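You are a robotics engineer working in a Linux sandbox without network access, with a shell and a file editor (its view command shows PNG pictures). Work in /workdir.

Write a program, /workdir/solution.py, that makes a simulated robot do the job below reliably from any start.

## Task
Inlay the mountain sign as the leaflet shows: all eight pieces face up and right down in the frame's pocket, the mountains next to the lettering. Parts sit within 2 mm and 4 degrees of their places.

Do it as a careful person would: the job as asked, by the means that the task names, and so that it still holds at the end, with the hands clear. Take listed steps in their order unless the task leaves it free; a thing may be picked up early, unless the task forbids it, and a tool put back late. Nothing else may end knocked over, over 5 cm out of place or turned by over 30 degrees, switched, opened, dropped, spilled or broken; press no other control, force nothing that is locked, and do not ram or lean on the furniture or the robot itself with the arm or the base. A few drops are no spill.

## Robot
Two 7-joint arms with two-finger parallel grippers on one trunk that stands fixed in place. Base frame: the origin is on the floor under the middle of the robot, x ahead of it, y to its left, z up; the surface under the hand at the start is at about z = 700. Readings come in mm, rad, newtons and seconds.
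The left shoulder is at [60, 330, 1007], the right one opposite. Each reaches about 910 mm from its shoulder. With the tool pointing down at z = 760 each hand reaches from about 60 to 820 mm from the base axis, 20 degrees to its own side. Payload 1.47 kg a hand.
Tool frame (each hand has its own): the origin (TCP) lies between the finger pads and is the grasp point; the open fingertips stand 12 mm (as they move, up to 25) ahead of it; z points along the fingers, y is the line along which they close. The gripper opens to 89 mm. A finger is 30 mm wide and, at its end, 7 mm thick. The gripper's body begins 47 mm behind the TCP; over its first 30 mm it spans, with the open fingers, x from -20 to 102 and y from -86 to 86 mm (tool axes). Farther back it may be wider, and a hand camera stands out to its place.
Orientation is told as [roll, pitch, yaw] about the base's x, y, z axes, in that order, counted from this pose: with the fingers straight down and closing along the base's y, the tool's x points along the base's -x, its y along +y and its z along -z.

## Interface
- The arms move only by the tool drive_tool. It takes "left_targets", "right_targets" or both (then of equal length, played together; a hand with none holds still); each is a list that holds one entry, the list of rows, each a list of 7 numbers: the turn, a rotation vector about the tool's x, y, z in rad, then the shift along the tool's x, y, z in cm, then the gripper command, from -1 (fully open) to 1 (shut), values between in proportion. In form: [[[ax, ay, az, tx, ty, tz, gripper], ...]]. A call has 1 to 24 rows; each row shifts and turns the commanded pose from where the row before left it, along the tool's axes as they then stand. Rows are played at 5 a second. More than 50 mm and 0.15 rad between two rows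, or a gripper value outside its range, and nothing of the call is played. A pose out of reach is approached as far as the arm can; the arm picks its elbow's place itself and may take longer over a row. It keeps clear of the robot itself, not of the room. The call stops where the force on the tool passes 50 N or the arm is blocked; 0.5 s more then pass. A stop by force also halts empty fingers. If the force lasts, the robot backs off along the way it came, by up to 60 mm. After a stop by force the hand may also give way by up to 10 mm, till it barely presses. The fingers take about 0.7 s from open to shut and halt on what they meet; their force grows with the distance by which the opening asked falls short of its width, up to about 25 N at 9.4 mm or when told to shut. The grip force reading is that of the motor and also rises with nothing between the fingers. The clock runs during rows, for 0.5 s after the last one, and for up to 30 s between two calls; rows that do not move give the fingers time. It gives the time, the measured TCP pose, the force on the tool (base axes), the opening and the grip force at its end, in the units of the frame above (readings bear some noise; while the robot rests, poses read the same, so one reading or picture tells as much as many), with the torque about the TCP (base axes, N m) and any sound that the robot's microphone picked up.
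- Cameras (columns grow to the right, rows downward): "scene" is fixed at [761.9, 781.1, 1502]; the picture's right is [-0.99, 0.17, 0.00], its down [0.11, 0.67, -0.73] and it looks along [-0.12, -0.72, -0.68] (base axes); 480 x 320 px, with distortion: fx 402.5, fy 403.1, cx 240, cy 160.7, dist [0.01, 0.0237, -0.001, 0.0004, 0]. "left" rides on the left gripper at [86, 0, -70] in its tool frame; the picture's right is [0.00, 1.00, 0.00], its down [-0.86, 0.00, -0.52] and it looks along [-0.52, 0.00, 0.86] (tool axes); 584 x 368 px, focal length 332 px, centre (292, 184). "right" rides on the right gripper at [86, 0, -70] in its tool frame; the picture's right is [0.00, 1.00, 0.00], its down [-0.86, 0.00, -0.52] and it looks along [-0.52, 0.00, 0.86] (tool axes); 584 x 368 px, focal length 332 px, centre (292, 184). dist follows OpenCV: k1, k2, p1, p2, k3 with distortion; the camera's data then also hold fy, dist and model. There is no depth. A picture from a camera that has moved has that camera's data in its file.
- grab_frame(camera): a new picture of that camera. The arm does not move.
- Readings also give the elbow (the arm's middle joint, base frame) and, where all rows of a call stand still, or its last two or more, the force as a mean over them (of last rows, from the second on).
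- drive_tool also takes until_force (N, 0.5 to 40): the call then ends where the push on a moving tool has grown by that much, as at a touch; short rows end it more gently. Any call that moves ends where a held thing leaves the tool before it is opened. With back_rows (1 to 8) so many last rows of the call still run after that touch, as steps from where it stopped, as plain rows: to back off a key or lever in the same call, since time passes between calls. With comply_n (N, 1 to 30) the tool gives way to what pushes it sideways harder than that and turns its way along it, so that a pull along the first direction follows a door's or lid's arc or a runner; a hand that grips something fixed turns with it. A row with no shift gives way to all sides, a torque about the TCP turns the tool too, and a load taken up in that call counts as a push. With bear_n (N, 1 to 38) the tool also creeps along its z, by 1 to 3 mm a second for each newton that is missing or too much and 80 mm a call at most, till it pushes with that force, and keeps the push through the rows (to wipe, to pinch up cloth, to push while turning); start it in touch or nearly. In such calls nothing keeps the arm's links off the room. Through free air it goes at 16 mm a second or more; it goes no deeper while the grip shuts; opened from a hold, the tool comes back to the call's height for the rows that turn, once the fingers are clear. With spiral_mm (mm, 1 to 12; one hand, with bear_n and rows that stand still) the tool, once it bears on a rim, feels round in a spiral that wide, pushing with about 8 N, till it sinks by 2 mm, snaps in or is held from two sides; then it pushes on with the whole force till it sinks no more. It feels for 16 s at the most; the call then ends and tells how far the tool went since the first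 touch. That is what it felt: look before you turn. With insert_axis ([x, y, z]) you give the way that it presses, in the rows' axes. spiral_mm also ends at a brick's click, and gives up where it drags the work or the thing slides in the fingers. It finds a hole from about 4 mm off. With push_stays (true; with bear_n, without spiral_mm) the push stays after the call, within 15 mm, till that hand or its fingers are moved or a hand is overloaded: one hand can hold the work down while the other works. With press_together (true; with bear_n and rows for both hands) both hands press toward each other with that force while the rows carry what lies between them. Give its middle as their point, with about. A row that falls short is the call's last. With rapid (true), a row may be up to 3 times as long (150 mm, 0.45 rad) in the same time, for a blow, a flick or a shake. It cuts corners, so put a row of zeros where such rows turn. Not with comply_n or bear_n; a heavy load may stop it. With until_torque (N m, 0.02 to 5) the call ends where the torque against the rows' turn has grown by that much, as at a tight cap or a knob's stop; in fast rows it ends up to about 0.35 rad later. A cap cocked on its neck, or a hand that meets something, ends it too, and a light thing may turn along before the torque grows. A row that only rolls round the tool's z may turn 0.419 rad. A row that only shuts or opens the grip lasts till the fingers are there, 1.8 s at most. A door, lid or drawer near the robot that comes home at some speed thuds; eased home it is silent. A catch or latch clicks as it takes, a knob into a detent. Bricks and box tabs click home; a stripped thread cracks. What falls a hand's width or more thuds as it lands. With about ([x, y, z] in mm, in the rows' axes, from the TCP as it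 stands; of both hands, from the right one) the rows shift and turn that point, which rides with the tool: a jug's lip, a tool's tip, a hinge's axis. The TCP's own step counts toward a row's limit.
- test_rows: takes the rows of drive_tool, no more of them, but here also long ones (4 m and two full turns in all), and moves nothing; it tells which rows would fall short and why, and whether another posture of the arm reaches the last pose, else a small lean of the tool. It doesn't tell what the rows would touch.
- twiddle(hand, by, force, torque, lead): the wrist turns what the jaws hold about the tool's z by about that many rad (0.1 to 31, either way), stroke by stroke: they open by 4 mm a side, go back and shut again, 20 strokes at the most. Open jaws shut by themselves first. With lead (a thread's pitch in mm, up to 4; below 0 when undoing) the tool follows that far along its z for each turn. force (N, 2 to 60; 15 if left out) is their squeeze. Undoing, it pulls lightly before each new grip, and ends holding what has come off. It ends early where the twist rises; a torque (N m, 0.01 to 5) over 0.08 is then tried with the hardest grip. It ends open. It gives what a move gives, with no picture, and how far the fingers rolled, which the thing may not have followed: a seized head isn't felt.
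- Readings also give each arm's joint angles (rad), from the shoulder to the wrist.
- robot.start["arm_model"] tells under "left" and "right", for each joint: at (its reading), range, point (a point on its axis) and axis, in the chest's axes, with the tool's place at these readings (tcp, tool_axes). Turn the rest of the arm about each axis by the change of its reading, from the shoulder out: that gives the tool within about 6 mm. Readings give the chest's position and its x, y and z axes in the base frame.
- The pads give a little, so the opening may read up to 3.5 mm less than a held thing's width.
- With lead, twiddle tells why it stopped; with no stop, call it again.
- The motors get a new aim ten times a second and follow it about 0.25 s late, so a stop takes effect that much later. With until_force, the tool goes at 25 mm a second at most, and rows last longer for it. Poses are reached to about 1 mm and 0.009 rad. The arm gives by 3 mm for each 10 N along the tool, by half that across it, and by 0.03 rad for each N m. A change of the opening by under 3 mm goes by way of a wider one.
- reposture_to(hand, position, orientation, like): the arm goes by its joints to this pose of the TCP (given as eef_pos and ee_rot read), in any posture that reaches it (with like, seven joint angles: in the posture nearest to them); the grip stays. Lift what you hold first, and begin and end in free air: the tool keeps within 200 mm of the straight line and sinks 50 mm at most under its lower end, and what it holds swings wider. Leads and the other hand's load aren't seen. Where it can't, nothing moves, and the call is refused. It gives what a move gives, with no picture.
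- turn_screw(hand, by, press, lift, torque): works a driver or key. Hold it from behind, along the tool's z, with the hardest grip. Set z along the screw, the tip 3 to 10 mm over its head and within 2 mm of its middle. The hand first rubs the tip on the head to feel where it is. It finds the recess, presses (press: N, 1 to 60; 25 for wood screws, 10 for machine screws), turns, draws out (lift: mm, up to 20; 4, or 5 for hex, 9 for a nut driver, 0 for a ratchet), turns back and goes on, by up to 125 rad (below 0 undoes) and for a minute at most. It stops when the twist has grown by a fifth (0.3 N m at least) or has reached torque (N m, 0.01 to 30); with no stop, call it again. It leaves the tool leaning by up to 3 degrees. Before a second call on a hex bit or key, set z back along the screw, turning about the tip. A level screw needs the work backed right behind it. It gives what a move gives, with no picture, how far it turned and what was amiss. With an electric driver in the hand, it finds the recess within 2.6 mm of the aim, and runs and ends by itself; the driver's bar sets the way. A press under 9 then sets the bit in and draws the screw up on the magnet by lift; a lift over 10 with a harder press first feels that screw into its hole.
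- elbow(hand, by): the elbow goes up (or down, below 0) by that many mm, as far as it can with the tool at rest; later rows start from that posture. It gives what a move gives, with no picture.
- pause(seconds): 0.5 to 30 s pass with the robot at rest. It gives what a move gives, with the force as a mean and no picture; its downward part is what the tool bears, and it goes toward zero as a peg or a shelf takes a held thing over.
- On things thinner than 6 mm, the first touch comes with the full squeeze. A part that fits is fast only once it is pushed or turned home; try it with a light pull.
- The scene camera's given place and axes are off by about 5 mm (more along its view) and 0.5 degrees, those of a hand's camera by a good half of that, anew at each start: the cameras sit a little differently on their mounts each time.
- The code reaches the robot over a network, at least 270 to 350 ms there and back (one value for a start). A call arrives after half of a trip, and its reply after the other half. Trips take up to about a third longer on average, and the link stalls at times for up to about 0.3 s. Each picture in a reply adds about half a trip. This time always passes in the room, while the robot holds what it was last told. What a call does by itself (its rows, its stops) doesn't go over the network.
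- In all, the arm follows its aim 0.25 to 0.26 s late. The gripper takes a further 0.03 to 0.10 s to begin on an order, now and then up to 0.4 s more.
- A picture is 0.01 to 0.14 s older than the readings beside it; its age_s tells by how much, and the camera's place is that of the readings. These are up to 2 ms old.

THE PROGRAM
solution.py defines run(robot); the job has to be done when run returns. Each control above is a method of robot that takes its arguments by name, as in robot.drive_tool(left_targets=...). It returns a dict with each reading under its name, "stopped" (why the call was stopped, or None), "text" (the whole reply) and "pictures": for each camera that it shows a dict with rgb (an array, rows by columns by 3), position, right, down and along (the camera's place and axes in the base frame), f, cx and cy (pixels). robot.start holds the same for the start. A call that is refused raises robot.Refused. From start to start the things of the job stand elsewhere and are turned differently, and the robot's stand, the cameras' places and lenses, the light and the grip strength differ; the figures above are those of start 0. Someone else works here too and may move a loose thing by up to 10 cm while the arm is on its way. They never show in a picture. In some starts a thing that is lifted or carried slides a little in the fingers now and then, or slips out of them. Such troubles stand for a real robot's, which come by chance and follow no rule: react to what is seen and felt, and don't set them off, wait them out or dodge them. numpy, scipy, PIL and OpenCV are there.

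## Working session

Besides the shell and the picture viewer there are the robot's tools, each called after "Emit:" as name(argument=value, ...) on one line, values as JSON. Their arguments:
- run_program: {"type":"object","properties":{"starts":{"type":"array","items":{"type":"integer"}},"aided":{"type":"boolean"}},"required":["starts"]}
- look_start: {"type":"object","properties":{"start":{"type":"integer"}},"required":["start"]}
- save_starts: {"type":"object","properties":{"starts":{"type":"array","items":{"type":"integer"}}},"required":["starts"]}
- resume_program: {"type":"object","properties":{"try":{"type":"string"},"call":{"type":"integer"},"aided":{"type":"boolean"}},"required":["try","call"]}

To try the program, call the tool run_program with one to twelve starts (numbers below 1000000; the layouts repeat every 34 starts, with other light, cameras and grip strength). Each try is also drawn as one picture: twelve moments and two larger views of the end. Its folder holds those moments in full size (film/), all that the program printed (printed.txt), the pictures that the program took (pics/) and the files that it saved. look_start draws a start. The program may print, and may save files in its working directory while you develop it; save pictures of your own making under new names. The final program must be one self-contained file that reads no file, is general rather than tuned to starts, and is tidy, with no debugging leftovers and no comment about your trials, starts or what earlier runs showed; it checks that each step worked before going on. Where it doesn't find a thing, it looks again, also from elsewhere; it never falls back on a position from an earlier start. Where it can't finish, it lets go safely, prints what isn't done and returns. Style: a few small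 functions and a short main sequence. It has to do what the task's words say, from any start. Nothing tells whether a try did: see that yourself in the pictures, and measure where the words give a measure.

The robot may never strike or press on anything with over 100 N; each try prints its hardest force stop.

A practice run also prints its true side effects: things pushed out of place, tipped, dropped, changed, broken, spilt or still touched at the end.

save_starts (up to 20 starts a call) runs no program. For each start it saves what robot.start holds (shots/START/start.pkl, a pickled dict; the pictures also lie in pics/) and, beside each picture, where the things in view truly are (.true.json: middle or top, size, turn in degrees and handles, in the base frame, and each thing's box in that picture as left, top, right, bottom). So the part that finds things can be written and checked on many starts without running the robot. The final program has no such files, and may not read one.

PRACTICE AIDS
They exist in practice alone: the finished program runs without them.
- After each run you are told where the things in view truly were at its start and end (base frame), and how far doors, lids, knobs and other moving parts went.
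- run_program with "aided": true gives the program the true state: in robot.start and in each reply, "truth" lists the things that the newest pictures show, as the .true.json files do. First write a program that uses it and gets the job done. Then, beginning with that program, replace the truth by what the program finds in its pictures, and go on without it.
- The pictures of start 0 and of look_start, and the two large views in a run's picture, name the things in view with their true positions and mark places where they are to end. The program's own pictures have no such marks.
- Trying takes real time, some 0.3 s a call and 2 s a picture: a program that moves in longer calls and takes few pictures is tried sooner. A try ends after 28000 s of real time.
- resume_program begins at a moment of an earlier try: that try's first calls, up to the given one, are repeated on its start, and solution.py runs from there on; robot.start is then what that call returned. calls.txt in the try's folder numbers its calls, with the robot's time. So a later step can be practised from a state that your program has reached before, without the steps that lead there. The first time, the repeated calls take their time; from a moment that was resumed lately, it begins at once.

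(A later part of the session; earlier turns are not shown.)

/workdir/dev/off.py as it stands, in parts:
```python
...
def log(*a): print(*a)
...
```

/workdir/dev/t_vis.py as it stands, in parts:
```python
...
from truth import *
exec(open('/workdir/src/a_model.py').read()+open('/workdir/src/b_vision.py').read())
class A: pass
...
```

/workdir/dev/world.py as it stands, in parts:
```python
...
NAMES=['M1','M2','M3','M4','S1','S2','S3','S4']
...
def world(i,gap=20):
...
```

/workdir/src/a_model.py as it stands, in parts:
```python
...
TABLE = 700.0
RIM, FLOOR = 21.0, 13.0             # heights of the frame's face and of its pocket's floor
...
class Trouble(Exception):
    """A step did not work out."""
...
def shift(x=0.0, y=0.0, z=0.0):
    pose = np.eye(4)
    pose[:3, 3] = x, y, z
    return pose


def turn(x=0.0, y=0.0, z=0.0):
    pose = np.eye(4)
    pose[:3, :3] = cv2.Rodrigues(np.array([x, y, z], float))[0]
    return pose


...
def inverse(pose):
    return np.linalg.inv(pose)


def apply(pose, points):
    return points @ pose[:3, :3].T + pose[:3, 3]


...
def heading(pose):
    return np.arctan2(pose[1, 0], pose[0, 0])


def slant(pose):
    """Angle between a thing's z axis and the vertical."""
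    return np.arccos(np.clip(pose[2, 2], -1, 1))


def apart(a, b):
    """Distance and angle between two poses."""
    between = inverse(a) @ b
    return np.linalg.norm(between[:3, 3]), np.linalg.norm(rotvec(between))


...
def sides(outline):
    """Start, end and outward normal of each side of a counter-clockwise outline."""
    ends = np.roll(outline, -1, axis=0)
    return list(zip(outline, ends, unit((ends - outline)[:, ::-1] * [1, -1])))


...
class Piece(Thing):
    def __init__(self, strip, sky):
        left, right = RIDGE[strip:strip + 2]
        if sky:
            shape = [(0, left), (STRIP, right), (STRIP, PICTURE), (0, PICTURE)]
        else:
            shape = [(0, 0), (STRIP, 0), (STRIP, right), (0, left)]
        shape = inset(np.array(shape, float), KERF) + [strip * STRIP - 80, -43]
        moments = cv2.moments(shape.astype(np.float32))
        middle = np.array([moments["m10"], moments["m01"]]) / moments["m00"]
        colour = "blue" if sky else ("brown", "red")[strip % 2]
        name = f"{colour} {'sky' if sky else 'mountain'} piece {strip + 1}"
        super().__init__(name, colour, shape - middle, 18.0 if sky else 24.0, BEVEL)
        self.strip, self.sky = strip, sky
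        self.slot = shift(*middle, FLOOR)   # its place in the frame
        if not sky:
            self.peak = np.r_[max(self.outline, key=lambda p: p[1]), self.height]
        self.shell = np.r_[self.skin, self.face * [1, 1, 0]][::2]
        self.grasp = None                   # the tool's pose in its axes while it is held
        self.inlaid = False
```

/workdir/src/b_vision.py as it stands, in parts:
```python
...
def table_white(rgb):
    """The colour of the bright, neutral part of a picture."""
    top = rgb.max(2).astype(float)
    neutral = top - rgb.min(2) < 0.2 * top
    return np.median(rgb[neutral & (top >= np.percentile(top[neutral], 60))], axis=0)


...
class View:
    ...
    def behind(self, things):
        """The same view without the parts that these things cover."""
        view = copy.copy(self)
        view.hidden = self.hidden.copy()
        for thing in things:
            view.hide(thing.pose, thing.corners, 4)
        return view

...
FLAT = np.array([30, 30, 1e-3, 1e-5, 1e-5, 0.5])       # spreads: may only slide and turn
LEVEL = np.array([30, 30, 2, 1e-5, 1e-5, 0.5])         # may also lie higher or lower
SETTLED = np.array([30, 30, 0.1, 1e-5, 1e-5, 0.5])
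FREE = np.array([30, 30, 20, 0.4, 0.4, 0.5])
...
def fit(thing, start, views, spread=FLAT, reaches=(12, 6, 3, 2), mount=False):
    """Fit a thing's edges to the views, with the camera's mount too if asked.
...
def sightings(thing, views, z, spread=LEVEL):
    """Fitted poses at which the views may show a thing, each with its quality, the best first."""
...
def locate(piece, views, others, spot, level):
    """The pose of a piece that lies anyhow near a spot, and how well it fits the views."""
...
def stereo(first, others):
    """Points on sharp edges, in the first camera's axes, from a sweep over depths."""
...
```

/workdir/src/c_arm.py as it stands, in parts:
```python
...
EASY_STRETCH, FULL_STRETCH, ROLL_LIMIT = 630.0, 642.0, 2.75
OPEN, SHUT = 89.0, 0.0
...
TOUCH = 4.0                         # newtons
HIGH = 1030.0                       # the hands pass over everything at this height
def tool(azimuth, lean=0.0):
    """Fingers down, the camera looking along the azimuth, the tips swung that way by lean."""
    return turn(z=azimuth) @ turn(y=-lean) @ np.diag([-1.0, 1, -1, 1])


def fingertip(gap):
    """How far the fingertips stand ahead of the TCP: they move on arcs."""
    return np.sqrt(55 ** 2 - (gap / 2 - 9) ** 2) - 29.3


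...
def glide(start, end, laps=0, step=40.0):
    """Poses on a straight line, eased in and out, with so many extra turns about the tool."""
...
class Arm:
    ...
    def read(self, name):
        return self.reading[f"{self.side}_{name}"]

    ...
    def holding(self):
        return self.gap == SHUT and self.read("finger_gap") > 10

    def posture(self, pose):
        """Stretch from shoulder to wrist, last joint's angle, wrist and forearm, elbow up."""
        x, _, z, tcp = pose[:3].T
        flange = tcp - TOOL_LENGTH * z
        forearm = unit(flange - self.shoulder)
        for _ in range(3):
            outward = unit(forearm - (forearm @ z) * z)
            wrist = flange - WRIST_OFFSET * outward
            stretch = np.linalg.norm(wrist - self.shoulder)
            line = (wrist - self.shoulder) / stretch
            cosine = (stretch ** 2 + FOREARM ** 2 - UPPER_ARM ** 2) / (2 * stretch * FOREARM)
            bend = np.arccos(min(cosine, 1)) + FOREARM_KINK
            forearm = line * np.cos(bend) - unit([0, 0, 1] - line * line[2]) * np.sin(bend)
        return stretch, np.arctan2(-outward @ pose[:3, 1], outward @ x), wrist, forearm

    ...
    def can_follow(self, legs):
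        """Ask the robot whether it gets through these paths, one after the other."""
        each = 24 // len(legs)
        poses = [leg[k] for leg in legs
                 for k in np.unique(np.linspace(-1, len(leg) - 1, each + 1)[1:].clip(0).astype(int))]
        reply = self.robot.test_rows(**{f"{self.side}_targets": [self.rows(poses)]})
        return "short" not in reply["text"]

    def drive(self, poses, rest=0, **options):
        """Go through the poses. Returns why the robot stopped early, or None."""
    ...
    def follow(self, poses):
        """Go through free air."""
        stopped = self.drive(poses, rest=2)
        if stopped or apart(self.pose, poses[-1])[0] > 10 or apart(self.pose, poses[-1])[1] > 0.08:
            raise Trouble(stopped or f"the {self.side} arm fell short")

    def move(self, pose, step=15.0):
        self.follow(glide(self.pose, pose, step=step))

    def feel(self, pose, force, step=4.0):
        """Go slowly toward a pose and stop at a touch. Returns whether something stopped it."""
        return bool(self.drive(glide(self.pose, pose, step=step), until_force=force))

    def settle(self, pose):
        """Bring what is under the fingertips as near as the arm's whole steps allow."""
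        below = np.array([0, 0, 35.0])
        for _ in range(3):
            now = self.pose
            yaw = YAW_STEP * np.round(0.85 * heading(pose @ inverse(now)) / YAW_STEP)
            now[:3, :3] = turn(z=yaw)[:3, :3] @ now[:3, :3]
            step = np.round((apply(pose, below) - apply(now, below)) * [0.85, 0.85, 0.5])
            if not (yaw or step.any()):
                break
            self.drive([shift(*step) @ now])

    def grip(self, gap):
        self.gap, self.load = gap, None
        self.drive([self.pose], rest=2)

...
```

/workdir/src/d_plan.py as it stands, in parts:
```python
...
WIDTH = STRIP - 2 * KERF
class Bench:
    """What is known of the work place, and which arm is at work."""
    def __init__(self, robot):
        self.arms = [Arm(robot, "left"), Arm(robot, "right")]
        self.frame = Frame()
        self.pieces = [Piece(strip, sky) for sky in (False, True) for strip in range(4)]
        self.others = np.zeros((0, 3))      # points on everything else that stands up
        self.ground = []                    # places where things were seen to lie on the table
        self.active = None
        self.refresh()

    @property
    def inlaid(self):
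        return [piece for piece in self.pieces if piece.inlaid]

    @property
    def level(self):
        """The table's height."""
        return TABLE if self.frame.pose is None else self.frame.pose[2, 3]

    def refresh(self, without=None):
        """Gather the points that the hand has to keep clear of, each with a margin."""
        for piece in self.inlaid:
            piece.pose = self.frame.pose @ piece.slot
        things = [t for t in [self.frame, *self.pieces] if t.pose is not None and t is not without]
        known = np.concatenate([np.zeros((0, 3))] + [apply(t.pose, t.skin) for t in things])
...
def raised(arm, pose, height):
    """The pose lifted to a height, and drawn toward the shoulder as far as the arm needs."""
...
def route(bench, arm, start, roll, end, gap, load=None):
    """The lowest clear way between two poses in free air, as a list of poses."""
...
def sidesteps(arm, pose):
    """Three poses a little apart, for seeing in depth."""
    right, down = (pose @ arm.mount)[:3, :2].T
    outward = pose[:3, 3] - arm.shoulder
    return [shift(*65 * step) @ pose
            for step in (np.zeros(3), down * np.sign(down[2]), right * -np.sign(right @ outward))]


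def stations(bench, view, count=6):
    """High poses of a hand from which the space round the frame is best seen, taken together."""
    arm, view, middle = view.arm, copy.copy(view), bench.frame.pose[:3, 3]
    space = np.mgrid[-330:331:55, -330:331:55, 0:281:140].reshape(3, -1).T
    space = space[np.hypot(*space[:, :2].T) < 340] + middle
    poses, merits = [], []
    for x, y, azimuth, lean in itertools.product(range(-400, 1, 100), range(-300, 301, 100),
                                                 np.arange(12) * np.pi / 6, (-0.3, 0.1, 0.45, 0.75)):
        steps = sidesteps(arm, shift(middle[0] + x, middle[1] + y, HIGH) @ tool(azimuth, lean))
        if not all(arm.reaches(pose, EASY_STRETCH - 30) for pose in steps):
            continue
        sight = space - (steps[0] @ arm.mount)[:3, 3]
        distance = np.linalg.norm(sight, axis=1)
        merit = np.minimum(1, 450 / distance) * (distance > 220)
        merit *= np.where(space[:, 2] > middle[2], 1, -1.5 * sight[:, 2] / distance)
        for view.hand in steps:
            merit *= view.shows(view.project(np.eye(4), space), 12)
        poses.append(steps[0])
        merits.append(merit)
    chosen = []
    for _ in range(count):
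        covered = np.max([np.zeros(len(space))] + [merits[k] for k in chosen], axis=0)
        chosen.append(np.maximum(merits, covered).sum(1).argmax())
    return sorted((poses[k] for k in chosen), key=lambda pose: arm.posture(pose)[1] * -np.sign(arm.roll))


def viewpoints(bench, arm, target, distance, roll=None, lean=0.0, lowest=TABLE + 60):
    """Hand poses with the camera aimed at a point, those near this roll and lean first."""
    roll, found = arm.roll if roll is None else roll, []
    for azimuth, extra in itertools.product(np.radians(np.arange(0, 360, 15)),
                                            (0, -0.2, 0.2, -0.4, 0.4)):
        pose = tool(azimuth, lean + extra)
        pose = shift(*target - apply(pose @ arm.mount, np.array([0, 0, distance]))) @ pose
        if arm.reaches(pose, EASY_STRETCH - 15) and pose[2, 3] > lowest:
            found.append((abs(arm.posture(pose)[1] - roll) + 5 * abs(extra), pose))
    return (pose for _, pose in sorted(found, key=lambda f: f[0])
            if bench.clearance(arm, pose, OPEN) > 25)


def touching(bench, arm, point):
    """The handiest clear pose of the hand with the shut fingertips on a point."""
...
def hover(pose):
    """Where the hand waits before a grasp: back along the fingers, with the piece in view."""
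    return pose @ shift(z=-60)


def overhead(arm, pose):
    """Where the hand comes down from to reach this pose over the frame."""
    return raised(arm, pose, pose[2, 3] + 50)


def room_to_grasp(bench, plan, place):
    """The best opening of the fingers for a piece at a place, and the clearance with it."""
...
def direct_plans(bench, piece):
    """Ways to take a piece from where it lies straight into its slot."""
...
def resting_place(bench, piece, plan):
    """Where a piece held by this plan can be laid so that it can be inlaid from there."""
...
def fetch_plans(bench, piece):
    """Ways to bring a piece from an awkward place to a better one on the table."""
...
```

```bash
cd /workdir && python3 - <<'E'
p='src/d_plan.py'; s=open(p).read()
s=s.replace("count=6","count=7").replace("np.mgrid[-330:331:55, -330:331:55,","np.mgrid[-360:361:60, -360:361:60,").replace("< 340] + middle","< 385] + middle")
s=s.replace("if arm.reaches(pose, EASY_STRETCH - 15) and pose[2, 3] > lowest:","if arm.reaches(pose, EASY_STRETCH - 15) and pose[2, 3] > lowest:")
s=s.replace("        self.active = None\n","        self.active = None\n        self.surveyed = False\n")
open(p,'w').write(s)
p='src/c_arm.py'; s=open(p).read()
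s=s.replace("* [0.85, 0.85, 0.5])","* [0.85, 0.85, 0.75])")
s=s.replace('''    def posture(self''','''    @property
    def lowest(self):
        """The height of the fingertips' lowest corner."""
        tip = fingertip(self.read("finger_gap"))
        return apply(self.pose, np.array([(-15, 0, tip), (15, 0, tip)]))[:, 2].min()

    def posture(self''')
open(p,'w').write(s)
p='src/a_model.py'; s=open(p).read()
s=s.replace("        self.inlaid = False\n","        self.pressed = self.inlaid = False\n")
open(p,'w').write(s)
E
cat > src/e_job.py <<'E'
# ---------------------------------------------------------------- looking round

def way_to(bench, arm, pose):
    if arm.load is None:
        return route(bench, arm, arm.pose, arm.roll, pose, arm.gap)
    load = apply(inverse(arm.load.grasp), arm.load.shell)
    return route(bench, arm, arm.pose, arm.roll, pose, arm.read("finger_gap"), load)


def travel(bench, arm, pose):
    arm.follow(way_to(bench, arm, pose))


def try_travel(bench, arm, pose):
    """Go to a pose if there is a way and the robot says that it gets through."""
    try:
        path = way_to(bench, arm, pose)
    except Trouble:
        return False
    if not arm.can_follow([path]):
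        return False
    arm.follow(path)
    return True


def rise(bench, arm):
    if arm.pose[2, 3] < HIGH - 10:
        travel(bench, arm, raised(arm, arm.pose, HIGH))


def park(bench, arm):
    """Take a hand up and back to its shoulder, out of the other's way."""
    place = shift(arm.shoulder[0] + 250, arm.shoulder[1] * 1.05, HIGH + 10)
    if apart(arm.pose, place)[0] > 30:
        poses = [place @ tool(azimuth) for azimuth in np.radians(np.arange(0, 360, 10))]
        pose = min(filter(arm.reaches, poses), key=lambda p: abs(arm.posture(p)[1] - arm.roll))
        if not bench.surveyed:
            rise(bench, arm)
        travel(bench, arm, pose)


def use(bench, arm):
    if bench.active is not arm:
        park(bench, next(other for other in bench.arms if other is not arm))
        bench.active = arm
    if not bench.surveyed:
        rise(bench, arm)


def look_at(bench, arm, target, distance, **wishes):
    """Take a picture of a point from the first viewpoint that the arm gets to."""
    for pose in itertools.islice(viewpoints(bench, arm, target, distance, **wishes), 0, 30, 2):
        if try_travel(bench, arm, pose):
            return arm.look()
    raise Trouble("no viewpoint")


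def nearest_arm(bench, point):
    return min(bench.arms, key=lambda arm: np.linalg.norm(point - arm.shoulder))


def find_frame(bench, views):
    """Look for the frame in these views, then from high over the rest of the table."""
    sweep = iter([(550, 150), (550, -150), (550, 400), (700, 0), (400, 0), (550, -400)])
    spread = FLAT if bench.surveyed else LEVEL
    while True:
        found = [s for view in views for s in sightings(bench.frame, [view], bench.level, spread)]
        score, pose = max(found, key=lambda s: s[0], default=(0, None))
        log("frame", [round(s[0], 2) for s in found], pose)
        if score > 0.65:
            bench.frame.pose = pose
            return bench.refresh()
        spot = next(sweep, None)
        if spot is None:
            raise Trouble("the frame is not in sight")
        target = np.array([*spot, TABLE])
        use(bench, nearest_arm(bench, target))
        views = [look_at(bench, bench.active, target, 480, lowest=HIGH - 10)]


def circle(bench, arm, target, distance):
    """Three near pictures of a point from different sides."""
    arm.gap, side = SHUT, np.sign(arm.roll)
    return [look_at(bench, arm, target, distance * share, roll=side * roll, lean=lean)
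            for roll, lean, share in ((0.9, -0.2, 1.0), (1.8, 0.15, 1.0), (2.5, -0.3, 1.1))]


def touch(bench, arm, point, above):
    """Feel down onto a point with the shut fingertips. Returns how much higher they stop."""
    pose = touching(bench, arm, point)
    arm.gap = SHUT
    travel(bench, arm, shift(z=above) @ pose)
    arm.feel(shift(z=-9) @ pose, TOUCH, step=2.0)
    log("touched", arm.pose[2, 3] - pose[2, 3], arm.read("wrist_force"), arm.reading["stopped"])
    return arm.pose[2, 3] - pose[2, 3]


def calibrate(bench, arm, views=()):
    """Find how the camera sits on the hand, from near views of the frame and a touch on it."""
    frame, reaches = bench.frame, (16, 8, 4, 3, 2, 2)
    near = circle(bench, arm, apply(frame.pose, np.array([0, 0, RIM])), 240)
    views = [view.behind(bench.inlaid) for view in [*views, *near]]
    pose, support = fit(frame, frame.pose, views, FLAT if bench.surveyed else LEVEL, reaches, mount=True)
    log("mount", support, pose)
    if support < 0.6:
        arm.mount = arm.given_mount
        raise Trouble("the frame does not look the same from all sides")
    frame.pose = pose
    bench.refresh()
    if not bench.surveyed:
        height = touch(bench, arm, apply(pose, np.array([0, -64, RIM])), 20)
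        arm.move(overhead(arm, arm.pose))
        if abs(height) > 5:
            raise Trouble("the frame does not feel as high as it looks")
        frame.pose, support = fit(frame, shift(z=height) @ pose, views, FLAT, reaches, mount=True)
    log("calibrated", arm.side, support, inverse(arm.given_mount) @ arm.mount, frame.pose)
    arm.calibrated = True
    return near


def ready(bench, arm):
    use(bench, arm)
    if not arm.calibrated:
        calibrate(bench, arm)


def find_pieces(bench, views):
    """Give each loose piece that lies flat in view the best sighting that fits no other better."""
    loose = [piece for piece in bench.pieces if not piece.inlaid]
    found = [(score, piece, pose) for piece in loose
             for score, pose in sightings(piece, views, bench.level, FLAT)]
    seen = []
    for score, piece, pose in sorted(found, key=lambda f: -f[0]):
        taken = any(apart(pose, other.pose)[0] < 25 for other in seen + bench.inlaid)
        if score > 0.72 and piece not in seen and not taken:
            log("found", piece.name, score, pose)
            piece.pose = pose
            seen.append(piece)
    own = [apply(t.pose, t.skin) for t in [bench.frame, *seen]]
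    bench.others = bench.others[cKDTree(np.concatenate(own)).query(bench.others)[0] > 15]
    bench.ground += [t.pose[:2, 3] for t in [bench.frame, *seen]]
    bench.refresh()
    return seen


def note_obstacles(bench, scans, clouds):
    """Keep the stereo points that stand over the table, in company, and apart from the frame."""
    points = np.concatenate([apply(scan[0].camera, cloud) for scan, cloud in zip(scans, clouds)])
    points = points[points[:, 2] > bench.level + 10]
    points = points[np.unique(np.round(points / 4), axis=0, return_index=True)[1]]
    points = points[cKDTree(points).query_ball_point(points, 20, return_length=True) >= 12]
    bench.others = points[cKDTree(apply(bench.frame.pose, bench.frame.skin)).query(points)[0] > 15]
    bench.refresh()


def survey(bench):
    """Find the frame, the pieces and whatever else stands near them."""
    find_frame(bench, [arm.look() for arm in bench.arms])
    arm = nearest_arm(bench, bench.frame.pose[:3, 3])
    arm.gap = OPEN
    use(bench, arm)
    scans = [[arm.look() for step in sidesteps(arm, pose) if try_travel(bench, arm, step)]
             for pose in stations(bench, arm.look())]
    scans = [scan for scan in scans if len(scan) == 3]
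    if len(scans) < 4:
        raise Trouble("too few viewpoints")
    views = [scan[0] for scan in scans]
    arm.white = table_white(np.concatenate([view.rgb for view in views]))
    clouds = [stereo(scan[0], scan[1:]) for scan in scans]
    find_frame(bench, views)
    note_obstacles(bench, scans, clouds)
    near = calibrate(bench, arm, views)
    note_obstacles(bench, scans, clouds)
    find_pieces(bench, views + near)
    bench.surveyed = True


def seek(bench, piece):
    """Find the frame again, then a piece: where it was last, and else all round the frame."""
    bench.refresh()
    find_frame(bench, [look_at(bench, bench.active, bench.frame.pose[:3, 3], 380)])
    spots = [apply(bench.frame.pose, 210 * np.array([np.cos(angle), np.sin(angle), 0]))
             for angle in np.arange(6) * np.pi / 3 - np.pi / 2]
    spots.insert(0, (bench.frame.pose @ piece.slot)[:3, 3])
    for spot in spots if piece.pose is None else [piece.pose[:3, 3], *spots]:
        target = np.r_[spot[:2], bench.level + RIM]
        arm = next((arm for arm in (bench.active, *bench.arms)
                    if list(viewpoints(bench, arm, target, 300))), None)
        if arm is None:
            continue
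        ready(bench, arm)
        views = circle(bench, arm, target, 280)
        if piece in find_pieces(bench, views):
            return
        others = [t for t in [bench.frame, *bench.pieces] if t is not piece and t.pose is not None]
        pose, support = locate(piece, views, others, spot[:2], bench.level)
        log("located", piece.name, support, pose, None if pose is None else inverse(bench.frame.pose @ piece.slot) @ pose)
        if support > 0.7:
            piece.pose = pose
            return bench.refresh()
    raise Trouble(f"the {piece.name} is not in sight")


E
cat > src/f_work.py <<'E'
# ---------------------------------------------------------------- handling the pieces

# Offsets from each piece's slot along the frame's x and y: where it comes down beside its
# neighbours, where it enters the pocket after easing them aside, and where it is let go.
WAYS_IN = {False: [((1.5, 1.5), (1.5, 1.5), (-0.5, -0.6)),
                   ((2.5, 1.5), (-0.5, 1.5), (-0.5, -0.6)),
                   ((2.5, 1.5), (-0.7, 1.5), (-0.7, -0.6)),
                   ((3.0, 1.5), (-0.7, 1.5), (-0.2, -0.6))],
           True: [((-3.0, 1.5), (0.9, -0.7), (0.0, 0.0)),
                  ((2.5, 4.5), (0.3, -1.1), (0.0, 0.0)),
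                  ((2.5, 4.5), (0.0, -1.1), (0.0, 0.0)),
                  ((3.5, 1.5), (-0.6, -0.6), (0.0, 0.0))]}
HELD = np.array([1, 1, 0.25, 0.01, 0.003, 0.003])       # spreads of a piece that sits fast


def track(thing, pose, view, spread, least=0.6):
    """The pose of a thing that is where it is expected, or nearly so."""
    fits = [fit(thing, pose, [view], spread, (4, 3, 2))]
    if fits[0][1] < 0.8:
        fits.append(fit(thing, pose, [view], FREE if spread is HELD else spread, (24, 12, 6, 4, 3, 2)))
    found, support = max(fits, key=lambda f: f[1] + 0.08 * (f is fits[0]))
    log("  track", thing.name, [f[1] for f in fits], inverse(pose) @ found)
    if support < least:
        raise Trouble(f"the {thing.name} is not where it was")
    return found


def feasible(bench, piece, plan):
    """Whether there is a way through all poses of a plan, and the robot says that it gets through."""
    arm, take = plan.arm, piece.pose @ plan.grasp
    leave = (bench.frame.pose @ piece.slot if plan.goal is None else plan.goal) @ plan.grasp
    arrive = overhead(arm, leave) if plan.goal is None else hover(leave)
    try:
        come = route(bench, arm, arm.pose, arm.roll, hover(take), plan.gap)
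        carry = route(bench, arm, hover(take), arm.posture(take)[1], arrive, plan.width,
                      apply(inverse(plan.grasp), piece.shell))
    except Trouble:
        return False
    return arm.can_follow([come, [take], [hover(take), *carry], [leave]])


def choose_plan(bench, piece):
    bench.refresh(without=piece)
    for plan in itertools.chain(direct_plans(bench, piece)[:6], fetch_plans(bench, piece)):
        bench.refresh()
        ready(bench, plan.arm)
        bench.refresh(without=piece)
        log("PLAN", piece.name, plan.arm.side, plan.cost, plan.width, plan.gap, plan.grasp, plan.goal)
        if feasible(bench, piece, plan):
            return plan
    raise Trouble(f"no way to get hold of the {piece.name}")


def watch(arm):
    """See how the piece sits in the fingers. Returns the view."""
    view, piece = arm.look(), arm.load
    piece.pose = track(piece, view.hand @ inverse(piece.grasp), view, HELD, 0.5)
    piece.grasp = inverse(piece.pose) @ view.hand
    return view


def pick(bench, piece, plan):
    arm = plan.arm
    arm.gap = plan.gap
    travel(bench, arm, hover(piece.pose @ plan.grasp))
    if abs(piece.pose[2, 3] - bench.level) < 2 and slant(piece.pose) < 0.05:
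        flat = shift(*piece.pose[:2, 3], bench.level) @ turn(z=heading(piece.pose))
        piece.pose = track(piece, flat, arm.look(), FLAT, 0.6)
    pose = piece.pose @ plan.grasp
    if arm.feel(pose, TOUCH):
        arm.move(hover(pose))
        raise Trouble(f"the fingers met something beside the {piece.name}")
    arm.settle(pose)
    piece.grasp = inverse(piece.pose) @ arm.pose
    arm.grip(SHUT)
    log("gripped", arm.read("finger_gap"), plan.width, inverse(plan.grasp) @ piece.grasp)
    if not -5 < arm.read("finger_gap") - plan.width < 3:
        arm.grip(plan.gap)
        arm.move(hover(pose))
        raise Trouble(f"the fingers missed the {piece.name}")
    arm.load, piece.pressed = piece, False
    arm.move(hover(shift(z=4) @ pose), step=12)
    watch(arm)


def lay(bench, plan, place):
    """Set the held piece down on the table and let go of it."""
    arm, piece = plan.arm, plan.arm.load
    travel(bench, arm, hover(place @ piece.grasp))
    watch(arm)
    pose = place @ piece.grasp
    if not arm.feel(shift(z=5) @ pose, TOUCH):
        arm.feel(shift(z=-3) @ pose, TOUCH, step=1.0)
    log("laid", inverse(place) @ arm.pose @ inverse(piece.grasp))
    if arm.pose[2, 3] > pose[2, 3] + 6:
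        arm.move(hover(pose))
        bench.others = np.r_[bench.others, apply(place, piece.face[::5] * [1, 1, 0.6])]
        raise Trouble(f"something lies where the {piece.name} was to be laid")
    piece.pose = place
    arm.grip(plan.gap)
    arm.move(hover(arm.pose))


def put_aside(bench, plan):
    """Lay the held piece down wherever there is room."""
    piece = plan.arm.load
    bench.refresh(without=piece)
    place = resting_place(bench, piece, plan)
    if place is None:
        raise Trouble(f"no room to lay the {piece.name} down")
    lay(bench, plan, place)


def insert(bench, arm):
    """Start the held piece into its slot and let go of it there."""
    def hand(offset, height):
        return bench.frame.pose @ shift(*offset, RIM - FLOOR + height) @ piece.slot @ piece.grasp

    def look():
        view = watch(arm).behind([piece, *bench.inlaid])
        bench.frame.pose = track(bench.frame, bench.frame.pose, view, SETTLED)
        bench.refresh(without=piece)

    def where():
        return inverse(hand((0, 0), 0) @ inverse(piece.grasp)) @ arm.pose @ inverse(piece.grasp), arm.lowest - face, arm.read("wrist_force"), bool(arm.reading["stopped"])

    piece = arm.load
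    face = bench.level + FLOOR + piece.height       # as far as the fingertips may go down
    beside, aim, rest = WAYS_IN[piece.sky][piece.strip]
    travel(bench, arm, overhead(arm, hand(beside, FLOOR - RIM)))
    for _ in range(4):
        look()
        arm.move(hand(beside, 20))
        arm.settle(hand(beside, 20))
        if not arm.feel(shift(z=-17) @ arm.pose, TOUCH, step=3.0):
            look()
            arm.feel(hand(aim, 2), 2 * TOUCH, step=1.5)
            arm.settle(hand(aim, 2))
            log("aimed", *where())
            arm.feel(shift(z=face + 0.3 - arm.lowest) @ arm.pose, TOUCH, step=1.0)
        log("entered", *where())
        if arm.lowest < face + 1.7 and arm.pose[2, 3] < hand(aim, -1)[2, 3]:
            step = hand(rest, 0)[:2, 3] - arm.pose[:2, 3]
            arm.feel(shift(*step, max(0, face + 0.8 - arm.lowest)) @ arm.pose, TOUCH, step=1.0)
            log("rested", *where())
            piece.pose = bench.frame.pose @ piece.slot
            arm.grip(WIDTH + 7)
            return arm.move(shift(z=14) @ arm.pose)
        arm.move(shift(z=hand(aim, 22)[2, 3] - arm.pose[2, 3]) @ arm.pose)
    raise Trouble(f"the {piece.name} does not go into its slot")


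def press(bench, arm, piece):
    """Push a piece home with the shut fingertips, and feel that it is right down."""
    spot, slot = np.array([0, 4 * piece.sky, piece.height]), bench.frame.pose @ piece.slot
    bench.refresh(without=piece)
    start, home = apply(piece.pose, spot), apply(slot, spot)
    height = touch(bench, arm, start, 16) + start[2] - home[2]
    if height > 1.5 and apart(piece.pose, slot)[0] > 1:
        slid = shift(*home[:2]) @ turn(z=heading(inverse(piece.pose) @ slot)) @ shift(*-start[:2])
        arm.drive(glide(arm.pose, slid @ arm.pose, step=1.0), rest=3, bear_n=TOUCH)
        height = arm.lowest - home[2]
        log("slid", height, arm.read("wrist_force"))
    piece.pressed, piece.inlaid = True, abs(height) < 1.5
    arm.move(overhead(arm, arm.pose))
    if not piece.inlaid:
        raise Trouble(f"the {piece.name} is not right down")


def advance(bench, piece):
    """Inlay a piece, or first bring it to a place from where that can be done."""
    distance, angle = apart(piece.pose, bench.frame.pose @ piece.slot)
    if distance < (2.2 if piece.pressed else 9) and angle < 0.3:
        return press(bench, bench.active, piece)
    bench.plan = plan = choose_plan(bench, piece)
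    pick(bench, piece, plan)
    if plan.goal is None:
        insert(bench, plan.arm)
        press(bench, plan.arm, piece)
    else:
        lay(bench, plan, plan.goal)


def recover(bench, piece):
    """Free the hand and look again."""
    arm = bench.active
    if arm.pose[2, 3] < bench.level + 90:
        arm.feel(raised(arm, arm.pose @ shift(z=-20), arm.pose[2, 3] + 30), 3 * TOUCH)
    if arm.load:
        put_aside(bench, bench.plan)
    seek(bench, piece)


def persist(robot, step, remedy, tries):
    """Call step until it returns without trouble, with the remedy in between."""
    for attempt in range(tries):
        try:
            if attempt:
                remedy()
            return step()
        except (Trouble, robot.Refused) as trouble:
            print(f"Looking again: {trouble}.")
    raise Trouble("too many tries")


def inlay(bench, piece):
    if piece.pose is None:
        raise Trouble(f"the {piece.name} has not been seen yet")
    for _ in range(4):
        if not piece.inlaid:
            advance(bench, piece)
    if not piece.inlaid:
        raise Trouble(f"the {piece.name} cannot be brought to a handy place")


def run(robot):
    bench = Bench(robot)
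    try:
        persist(robot, lambda: survey(bench), lambda: rise(bench, bench.active), 3)
        for piece in bench.pieces:
            persist(robot, lambda: inlay(bench, piece), lambda: recover(bench, piece), 4)
    except Trouble as trouble:
        print(f"Giving up: {trouble}.")
    bench.refresh()
    park(bench, bench.active)
    for piece in bench.pieces:
        if not piece.inlaid:
            print(f"Not done: the {piece.name} is not inlaid.")
E
sed -i 's/        self.active = None$/        self.active = self.plan = None/' src/d_plan.py
./build.sh
cat > dev/t8.py <<'E'
exec(open('/workdir/dev/world.py').read())
# dry run of the planner through all pieces
def az(p): return round(np.degrees(np.arctan2(-p[1,0],-p[0,0])))
for i in map(int,sys.argv[1:]):
    b=world(i); out=[]; t0=time.time()
    for n,piece in zip(NAMES,b.pieces):
        for rep in range(3):
            b.refresh(without=piece); plan=None; t=time.time(); skipped=0
            for p in itertools.chain(direct_plans(b,piece)[:6],fetch_plans(b,piece)):
                arm=p.arm; take=piece.pose@p.grasp
                leave=(b.frame.pose@piece.slot if p.goal is None else p.goal)@p.grasp
                arrive=overhead(arm,leave) if p.goal is None else hover(leave)
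                try:
                    s=shift(*b.frame.pose[:2,3],800)@tool(-.6)
                    come=route(b,arm,s,arm.posture(s)[1],hover(take),p.gap)
                    carry=route(b,arm,hover(take),arm.posture(take)[1],arrive,p.width,apply(inverse(p.grasp),piece.shell))
                except Trouble: skipped+=1; continue
                plan=p; break
            if plan is None: out.append(f'{n}:NONE'); break
            b.active=arm; free=room_to_grasp(b,plan,piece.pose)[0]
            lean=round(np.degrees(np.arccos(-take[2,2]))); top=max(q[2,3] for q in carry)
            out.append(f"{n}{arm.side[0].upper()}{'' if plan.goal is None else '*w%d'%plan.width}"+(f' l{lean}' if lean else '')+(f' f{free:.0f}' if free<5 else '')+(f' z{top:.0f}' if top>830 else '')+(f' skip{skipped}' if skipped else '')+(f' {time.time()-t:.0f}s' if time.time()-t>4 else ''))
            if plan.goal is None: break
            piece.pose=plan.goal
        piece.inlaid=True
    print(i,' | '.join(out),flush=True)
E
(python3 dev/t8.py 0 1 2 3 4 5 6 7 8 9 10 11 > dev/o1.txt &  python3 dev/t8.py 12 13 14 15 16 17 18 19 20 21 22 23 > dev/o2.txt; wait); cat dev/o1.txt dev/o2.txt
```

```text
0 M1R f2 | M2R | M3R | M4R*w48 l30 | M4R | S1R | S2L*w39 | S2R | S3R | S4R
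1 M1R | M2R | M3R | M4R*w48 l30 z850 | M4R | S1R l4 | S2R l20 | S3R | S4R
2 M1R | M2R | M3R | M4R*w49 l40 f5 z836 | M4R | S1R | S2L*w39 | S2R | S3R l4 | S4R
3 M1R | M2R l4 | M3R | M4R*w76 l40 f4 | M4R | S1R l8 | S2L*w39 | S2R l4 | S3L*w39 | S3R | S4R
4 M1R | M2L l4 | M3L l4 | M4R*w48 l30 | M4R l4 | S1R l20 | S2L l20 | S3L l12 f5 | S4R
5 M1R | M2L | M3L | M4L*w48 l45 f5 | M4L | S1L l4 | S2L l4 | S3L l8 | S4R
6 M1R | M2R | M3R | M4R*w48 l35 f5 | M4R | S1R | S2L*w39 | S2R | S3L*w39 l10 | S3R | S4R
7 M1R | M2L l4 | M3L l4 | M4L*w48 l25 z856 | M4L | S1R | S2L*w39 | S2R | S3L*w39 | S3R | S4R
8 M1L f4 | M2L | M3L | M4L*w48 l20 | M4L | S1L l12 | S2L | S3L | S4L l4
9 M1R | M2L | M3L | M4L l16 f2 | S1R l8 | S2L l12 | S3L l4 | S4R
10 M1L l12 f4 | M2L | M3L | M4L z874 | S1L*w39 | S1L l8 | S2L l8 | S3L | S4L l8
11 M1R | M2L*w39 | M2R | M3R | M4R*w48 l30 z850 | M4R | S1R l12 | S2L*w39 | S2R l8 | S3L*w39 l15 | S3R | S4R l4
12 M1R | M2R | M3R | M4R*w39 l30 | M4R | S1R | S2L*w39 | S2R | S3R l12 | S4R l4
13 M1R | M2L*w39 | M2R | M3R | M4R*w48 l35 | M4R | S1R l8 | S2L*w39 | S2R l4 | S3L*w39 l5 | S3R | S4R
14 M1R z874 | M2R | M3R | M4L l12 | S1L*w39 | S1R l4 | S2L*w39 | S2R l4 | S3R l8 | S4R
15 M1R | M2R | M3R | M4L l12 | S1R | S2L*w39 | S2R | S3L l8 | S4R
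16 M1R | M2R | M3R | M4R*w48 l20 | M4R | S1R l8 | S2L*w39 | S2R l8 | S3R l12 | S4R l4
17 M1R | M2R l4 | M3R | M4R*w48 l45 f2 | M4R | S1R | S2L*w39 | S2R | S3L*w39 l25 | S3R | S4R
18 M1R | M2L l8 | M3R | M4L*w39 l30 z851 | M4L l4 | S1L l16 | S2L l16 | S3L*w39 l10 | S3R | S4R
19 M1R*w39 l30 z851 | M1R | M2R | M3R | M4R*w48 l20 | M4R | S1R | S2L*w39 | S2R | S3R l8 | S4R
20 M1R | M2R | M3R | M4R*w39 l30 z851 | M4R | S1R | S2L*w39 | S2R | S3L*w39 l5 | S3R | S4R
21 M1L | M2L*w39 l30 | M2L l4 | M3R | M4L | S1L*w39 | S1L l8 | S2L l8 | S3L | S4R l4
22 M1L l4 | M2L l4 | M3L | M4L*w39 l40 f0 | M4L | S1L l16 | S2L l12 | S3L l8 | S4R
23 M1R | M2R | M3R | M4R*w48 l10 | M4R | S1R l4 | S2L*w39 | S2R l4 | S3R l4 | S4R l4
```

```bash
cd /workdir && ls && wc -l src/* && cat build.sh && cat src/a_model.py src/c_arm.py
```

```text
build.sh
dev
pics
runs
shots
solution.py
src
start0
  157 src/a_model.py
  410 src/b_vision.py
  183 src/c_arm.py
  319 src/d_plan.py
  203 src/e_job.py
  228 src/f_work.py
 1500 total
#!/bin/sh
cd /workdir; cat src/[a-f]_*.py dev/logpatch.py > solution.py; python3 -m pyflakes solution.py 2>/dev/null; python3 -c "import ast;ast.parse(open('/workdir/solution.py').read())"
"""Inlay the mountain sign: four mountains, then four sky pieces, left to right.

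Lengths are in mm, angles in rad, poses are 4 x 4 matrices. A thing's own axes are those
of the finished sign: x along the lettering, y toward the sky, z up from its underside.
"""
import copy
import itertools

import cv2
import numpy as np
from scipy.ndimage import gaussian_filter1d, map_coordinates
from scipy.spatial import cKDTree
from scipy.spatial.transform import Rotation

TABLE = 700.0
RIM, FLOOR = 21.0, 13.0             # heights of the frame's face and of its pocket's floor
POCKET = (-80.3, -43.3, 80.3, 62.3)
RIDGE = (32, 74, 46, 66, 30)        # the skyline over the pocket's lower edge, strip by strip
STRIP, PICTURE, KERF, BEVEL = 40.0, 105.0, 0.15, 0.8


class Trouble(Exception):
    """A step did not work out."""


# ---------------------------------------------------------------- poses and shapes

def shift(x=0.0, y=0.0, z=0.0):
    pose = np.eye(4)
    pose[:3, 3] = x, y, z
    return pose


def turn(x=0.0, y=0.0, z=0.0):
    pose = np.eye(4)
    pose[:3, :3] = cv2.Rodrigues(np.array([x, y, z], float))[0]
    return pose


def twist(six):
    return shift(*six[:3]) @ turn(*six[3:])


def inverse(pose):
    return np.linalg.inv(pose)


def apply(pose, points):
    return points @ pose[:3, :3].T + pose[:3, 3]


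def rotvec(pose):
    return Rotation.from_matrix(pose[:3, :3]).as_rotvec()


def unit(v):
    return v / (np.linalg.norm(v, axis=-1, keepdims=True) + 1e-12)


def heading(pose):
    return np.arctan2(pose[1, 0], pose[0, 0])


def slant(pose):
    """Angle between a thing's z axis and the vertical."""
    return np.arccos(np.clip(pose[2, 2], -1, 1))


def apart(a, b):
    """Distance and angle between two poses."""
    between = inverse(a) @ b
    return np.linalg.norm(between[:3, 3]), np.linalg.norm(rotvec(between))


def rectangle(x0, y0, x1, y1):
    return np.array([(x0, y0), (x1, y0), (x1, y1), (x0, y1)], float)


def at_height(outline, z):
    return np.c_[outline, np.full(len(outline), z)]


def sides(outline):
    """Start, end and outward normal of each side of a counter-clockwise outline."""
    ends = np.roll(outline, -1, axis=0)
    return list(zip(outline, ends, unit((ends - outline)[:, ::-1] * [1, -1])))


def inset(outline, by):
    normals = np.array([n for _, _, n in sides(outline)])
    before = np.roll(normals, 1, axis=0)
    return outline - by * (normals + before) / (1 + (normals * before).sum(1))[:, None]


class Thing:
    """An upright prism of one colour, with the pose at which it was last seen."""

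    def __init__(self, name, colour, outline, height, rounding):
        self.name, self.colour, self.outline, self.height = name, colour, outline, height
        self.rounding = rounding
        self.corners = np.r_[at_height(outline, 0), at_height(outline, height)]
        self.pose = None
        self.edges = []                     # start, end and the normals of the two faces
        core, up = sides(inset(outline, rounding)), np.array([0, 0, 1.0])
        for (a, b, n), (_, _, before) in zip(core, core[-1:] + core[:-1]):
            low, high = at_height([a, b], rounding), at_height([a, b], height - rounding)
            n, before = np.r_[n, 0], np.r_[before, 0]
            self.edges += [(*high, up, n), (*low, -up, n), (low[0], high[0], before, n)]
        self.lips = []                      # the sharp edges round a pocket
        self.peak = None                    # the corner under a snow cap
        xs, ys = (np.arange(lo + 2, hi, 4.0) for lo, hi in zip(outline.min(0), outline.max(0)))
        grid = np.array([p for p in itertools.product(xs, ys)
                         if all((p - a) @ n < 0 for a, _, n in sides(outline))])
        rim = np.concatenate([np.linspace(a, b, int(np.linalg.norm(b - a) / 3))
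                              for a, b, _ in sides(outline)])
        self.face = at_height(grid, height)
        self.skin = np.concatenate([self.face] + [at_height(rim, z)
                                                  for z in np.arange(height, 0, -7)])

    def snowy(self, points):
        if self.peak is None:
            return np.zeros(len(points), bool)
        return (np.linalg.norm(points - self.peak, axis=1) < 20) & (points[:, 2] > self.height - 1)


class Frame(Thing):
    def __init__(self):
        super().__init__("frame", "maple", rectangle(-98, -80, 98, 80), RIM, rounding=2.0)
        up = np.array([0, 0, 1.0])
        self.lips = [(*at_height([a, b], RIM), up, -np.r_[n, 0])
                     for a, b, n in sides(rectangle(*POCKET))]
        sunken = ((self.skin[:, :2] > POCKET[:2]) & (self.skin[:, :2] < POCKET[2:])).all(axis=1)
        self.skin[sunken, 2] = FLOOR


class Piece(Thing):
    def __init__(self, strip, sky):
        left, right = RIDGE[strip:strip + 2]
        if sky:
            shape = [(0, left), (STRIP, right), (STRIP, PICTURE), (0, PICTURE)]
        else:
            shape = [(0, 0), (STRIP, 0), (STRIP, right), (0, left)]
        shape = inset(np.array(shape, float), KERF) + [strip * STRIP - 80, -43]
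        moments = cv2.moments(shape.astype(np.float32))
        middle = np.array([moments["m10"], moments["m01"]]) / moments["m00"]
        colour = "blue" if sky else ("brown", "red")[strip % 2]
        name = f"{colour} {'sky' if sky else 'mountain'} piece {strip + 1}"
        super().__init__(name, colour, shape - middle, 18.0 if sky else 24.0, BEVEL)
        self.strip, self.sky = strip, sky
        self.slot = shift(*middle, FLOOR)   # its place in the frame
        if not sky:
            self.peak = np.r_[max(self.outline, key=lambda p: p[1]), self.height]
        self.shell = np.r_[self.skin, self.face * [1, 1, 0]][::2]
        self.grasp = None                   # the tool's pose in its axes while it is held
        self.pressed = self.inlaid = False


# ---------------------------------------------------------------- the arms

UPPER_ARM, FOREARM, FOREARM_KINK, WRIST_OFFSET, TOOL_LENGTH = 297.7, 351.2, 0.222, 76.0, 246.6
EASY_STRETCH, FULL_STRETCH, ROLL_LIMIT = 630.0, 642.0, 2.75
OPEN, SHUT = 89.0, 0.0
YAW_STEP = np.radians(0.5)          # the arm takes its aim in such steps, and in whole mm
TOUCH = 4.0                         # newtons
HIGH = 1030.0                       # the hands pass over everything at this height


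def tool(azimuth, lean=0.0):
    """Fingers down, the camera looking along the azimuth, the tips swung that way by lean."""
    return turn(z=azimuth) @ turn(y=-lean) @ np.diag([-1.0, 1, -1, 1])


def fingertip(gap):
    """How far the fingertips stand ahead of the TCP: they move on arcs."""
    return np.sqrt(55 ** 2 - (gap / 2 - 9) ** 2) - 29.3


def hand_boxes(gap):
    """Boxes round the hand and its finger at y > 0, as lower and upper corners in tool axes."""
    tip, inner = fingertip(gap), gap / 2
    return np.array([[(-15, inner, tip - 17), (15, inner + 7.5, tip)],
                     [(-16, inner, tip - 45), (16, inner + 14, tip - 17)],
                     [(-20, 0, tip - 110), (20, inner + 38, tip - 45)],
                     [(20, -20, -115), (103, 20, -47)],
                     [(-38, -55, -150), (38, 55, -77)],
                     [(-48, -48, -290), (48, 48, -150)]])


def box_distance(boxes, points):
    """Distances to the nearest box. The last two, the gripper's body and the wrist, are round."""
    radii = np.r_[np.zeros(len(boxes) - 2), 25, 48][:, None]
    beyond = np.maximum(boxes[:, None, 0] - points, points - boxes[:, None, 1])
    flat = beyond[..., :2] + radii[..., None]
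    across = np.linalg.norm(np.maximum(flat, 0), axis=2) + np.minimum(flat.max(2), 0) - radii
    outside = np.hypot(np.maximum(across, 0), np.maximum(beyond[..., 2], 0))
    return (outside + np.minimum(np.maximum(across, beyond[..., 2]), 0)).min(0)


def glide(start, end, laps=0, step=40.0):
    """Poses on a straight line, eased in and out, with so many extra turns about the tool."""
    axis = np.cross(start[:3, 2], end[:3, 2])
    swing = unit(axis) * np.arctan2(np.linalg.norm(axis), start[:3, 2] @ end[:3, 2])
    spin = heading(inverse(turn(*swing) @ start) @ end) + 2 * np.pi * laps
    way = end[:3, 3] - start[:3, 3]
    rows = max(np.linalg.norm(way) / step, np.hypot(spin, np.linalg.norm(swing)) / 0.14)
    shares = np.ones(max(1, int(np.ceil(rows))))
    shares = np.r_[0.5, shares, 0.5] if rows > 1 else shares
    poses = []
    for share in np.cumsum(shares) / shares.sum():
        pose = turn(*swing * share) @ start @ turn(z=spin * share)
        pose[:3, 3] = start[:3, 3] + way * share
        poses.append(pose)
    return poses


class Arm:
    def __init__(self, robot, side):
        self.robot, self.side = robot, side
        self.reading = robot.start
        self.gap = OPEN                     # the opening last asked for
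        self.shoulder = (np.array(robot.start["chest position"])
                         + robot.start["arm_model"][side]["point"][0])
        picture = robot.start["pictures"][side]
        self.white = table_white(picture["rgb"])
        self.given_mount = inverse(self.pose) @ camera_pose(picture)
        self.mount = self.given_mount       # refined by calibrate()
        self.calibrated = False
        self.load = None                    # the piece in the fingers

    def read(self, name):
        return self.reading[f"{self.side}_{name}"]

    @property
    def pose(self):
        pose = shift(*self.read("eef_pos"))
        pose[:3, :3] = Rotation.from_euler("xyz", self.read("ee_rot")).as_matrix()
        return pose @ tool(0)

    @property
    def roll(self):
        """The last joint's angle about the tool's z."""
        return self.read("joint angles")[6] * (1 if self.side == "right" else -1)

    @property
    def holding(self):
        return self.gap == SHUT and self.read("finger_gap") > 10

    @property
    def lowest(self):
        """The height of the fingertips' lowest corner."""
        tip = fingertip(self.read("finger_gap"))
        return apply(self.pose, np.array([(-15, 0, tip), (15, 0, tip)]))[:, 2].min()

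    def posture(self, pose):
        """Stretch from shoulder to wrist, last joint's angle, wrist and forearm, elbow up."""
        x, _, z, tcp = pose[:3].T
        flange = tcp - TOOL_LENGTH * z
        forearm = unit(flange - self.shoulder)
        for _ in range(3):
            outward = unit(forearm - (forearm @ z) * z)
            wrist = flange - WRIST_OFFSET * outward
            stretch = np.linalg.norm(wrist - self.shoulder)
            line = (wrist - self.shoulder) / stretch
            cosine = (stretch ** 2 + FOREARM ** 2 - UPPER_ARM ** 2) / (2 * stretch * FOREARM)
            bend = np.arccos(min(cosine, 1)) + FOREARM_KINK
            forearm = line * np.cos(bend) - unit([0, 0, 1] - line * line[2]) * np.sin(bend)
        return stretch, np.arctan2(-outward @ pose[:3, 1], outward @ x), wrist, forearm

    def reaches(self, pose, limit=EASY_STRETCH):
        stretch, roll, _, forearm = self.posture(pose)
        parts = apply(pose, np.array([(0, 0, 0), (100, 0, -80), (0, 0, -TOOL_LENGTH)]))
        return (260 < stretch < limit and abs(roll) < ROLL_LIMIT and forearm @ pose[:3, 2] < 0.985
                and parts[:, 0].min() > self.shoulder[0] + 140)

    def line(self, start, roll, end, step=40.0):
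        """A glide that turns the way the last joint allows, and that joint's angle at its end."""
        rolls = np.unwrap([roll] + [self.posture(p)[1] for p in [start] + glide(start, end)])
        final = self.posture(end)[1]
        return glide(start, end, round((final - rolls[-1]) / (2 * np.pi)), step), final

    def rows(self, poses):
        grip = 1 - 2 * self.gap / OPEN
        steps = [inverse(a) @ b for a, b in zip([self.pose] + poses, poses)]
        return [[*map(float, rotvec(s)), *map(float, s[:3, 3] / 10), float(grip)] for s in steps]

    def can_follow(self, legs):
        """Ask the robot whether it gets through these paths, one after the other."""
        each = 24 // len(legs)
        poses = [leg[k] for leg in legs
                 for k in np.unique(np.linspace(-1, len(leg) - 1, each + 1)[1:].clip(0).astype(int))]
        reply = self.robot.test_rows(**{f"{self.side}_targets": [self.rows(poses)]})
        return "short" not in reply["text"]

    def drive(self, poses, rest=0, **options):
        """Go through the poses. Returns why the robot stopped early, or None."""
        rows = self.rows(poses + poses[-1:] * rest)
        for first in range(0, len(rows), 24):
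            targets = {f"{self.side}_targets": [rows[first:first + 24]]}
            self.reading = self.robot.drive_tool(**targets, **options)
            if self.load and ("left the tool" in (self.reading["stopped"] or "") or not self.holding):
                self.load.pose = self.pose @ inverse(self.load.grasp)
                name, self.load = self.load.name, None
                raise Trouble(f"the {name} slipped out of the fingers")
            if self.reading["stopped"]:
                break
        return self.reading["stopped"]

    def follow(self, poses):
        """Go through free air."""
        stopped = self.drive(poses, rest=2)
        if stopped or apart(self.pose, poses[-1])[0] > 10 or apart(self.pose, poses[-1])[1] > 0.08:
            raise Trouble(stopped or f"the {self.side} arm fell short")

    def move(self, pose, step=15.0):
        self.follow(glide(self.pose, pose, step=step))

    def feel(self, pose, force, step=4.0):
        """Go slowly toward a pose and stop at a touch. Returns whether something stopped it."""
        return bool(self.drive(glide(self.pose, pose, step=step), until_force=force))

    def settle(self, pose):
        """Bring what is under the fingertips as near as the arm's whole steps allow."""
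        below = np.array([0, 0, 35.0])
        for _ in range(3):
            now = self.pose
            yaw = YAW_STEP * np.round(0.85 * heading(pose @ inverse(now)) / YAW_STEP)
            now[:3, :3] = turn(z=yaw)[:3, :3] @ now[:3, :3]
            step = np.round((apply(pose, below) - apply(now, below)) * [0.85, 0.85, 0.75])
            if not (yaw or step.any()):
                break
            self.drive([shift(*step) @ now])

    def grip(self, gap):
        self.gap, self.load = gap, None
        self.drive([self.pose], rest=2)

    def look(self):
        return View(self, self.robot.grab_frame(camera=self.side)["pictures"][self.side])
```

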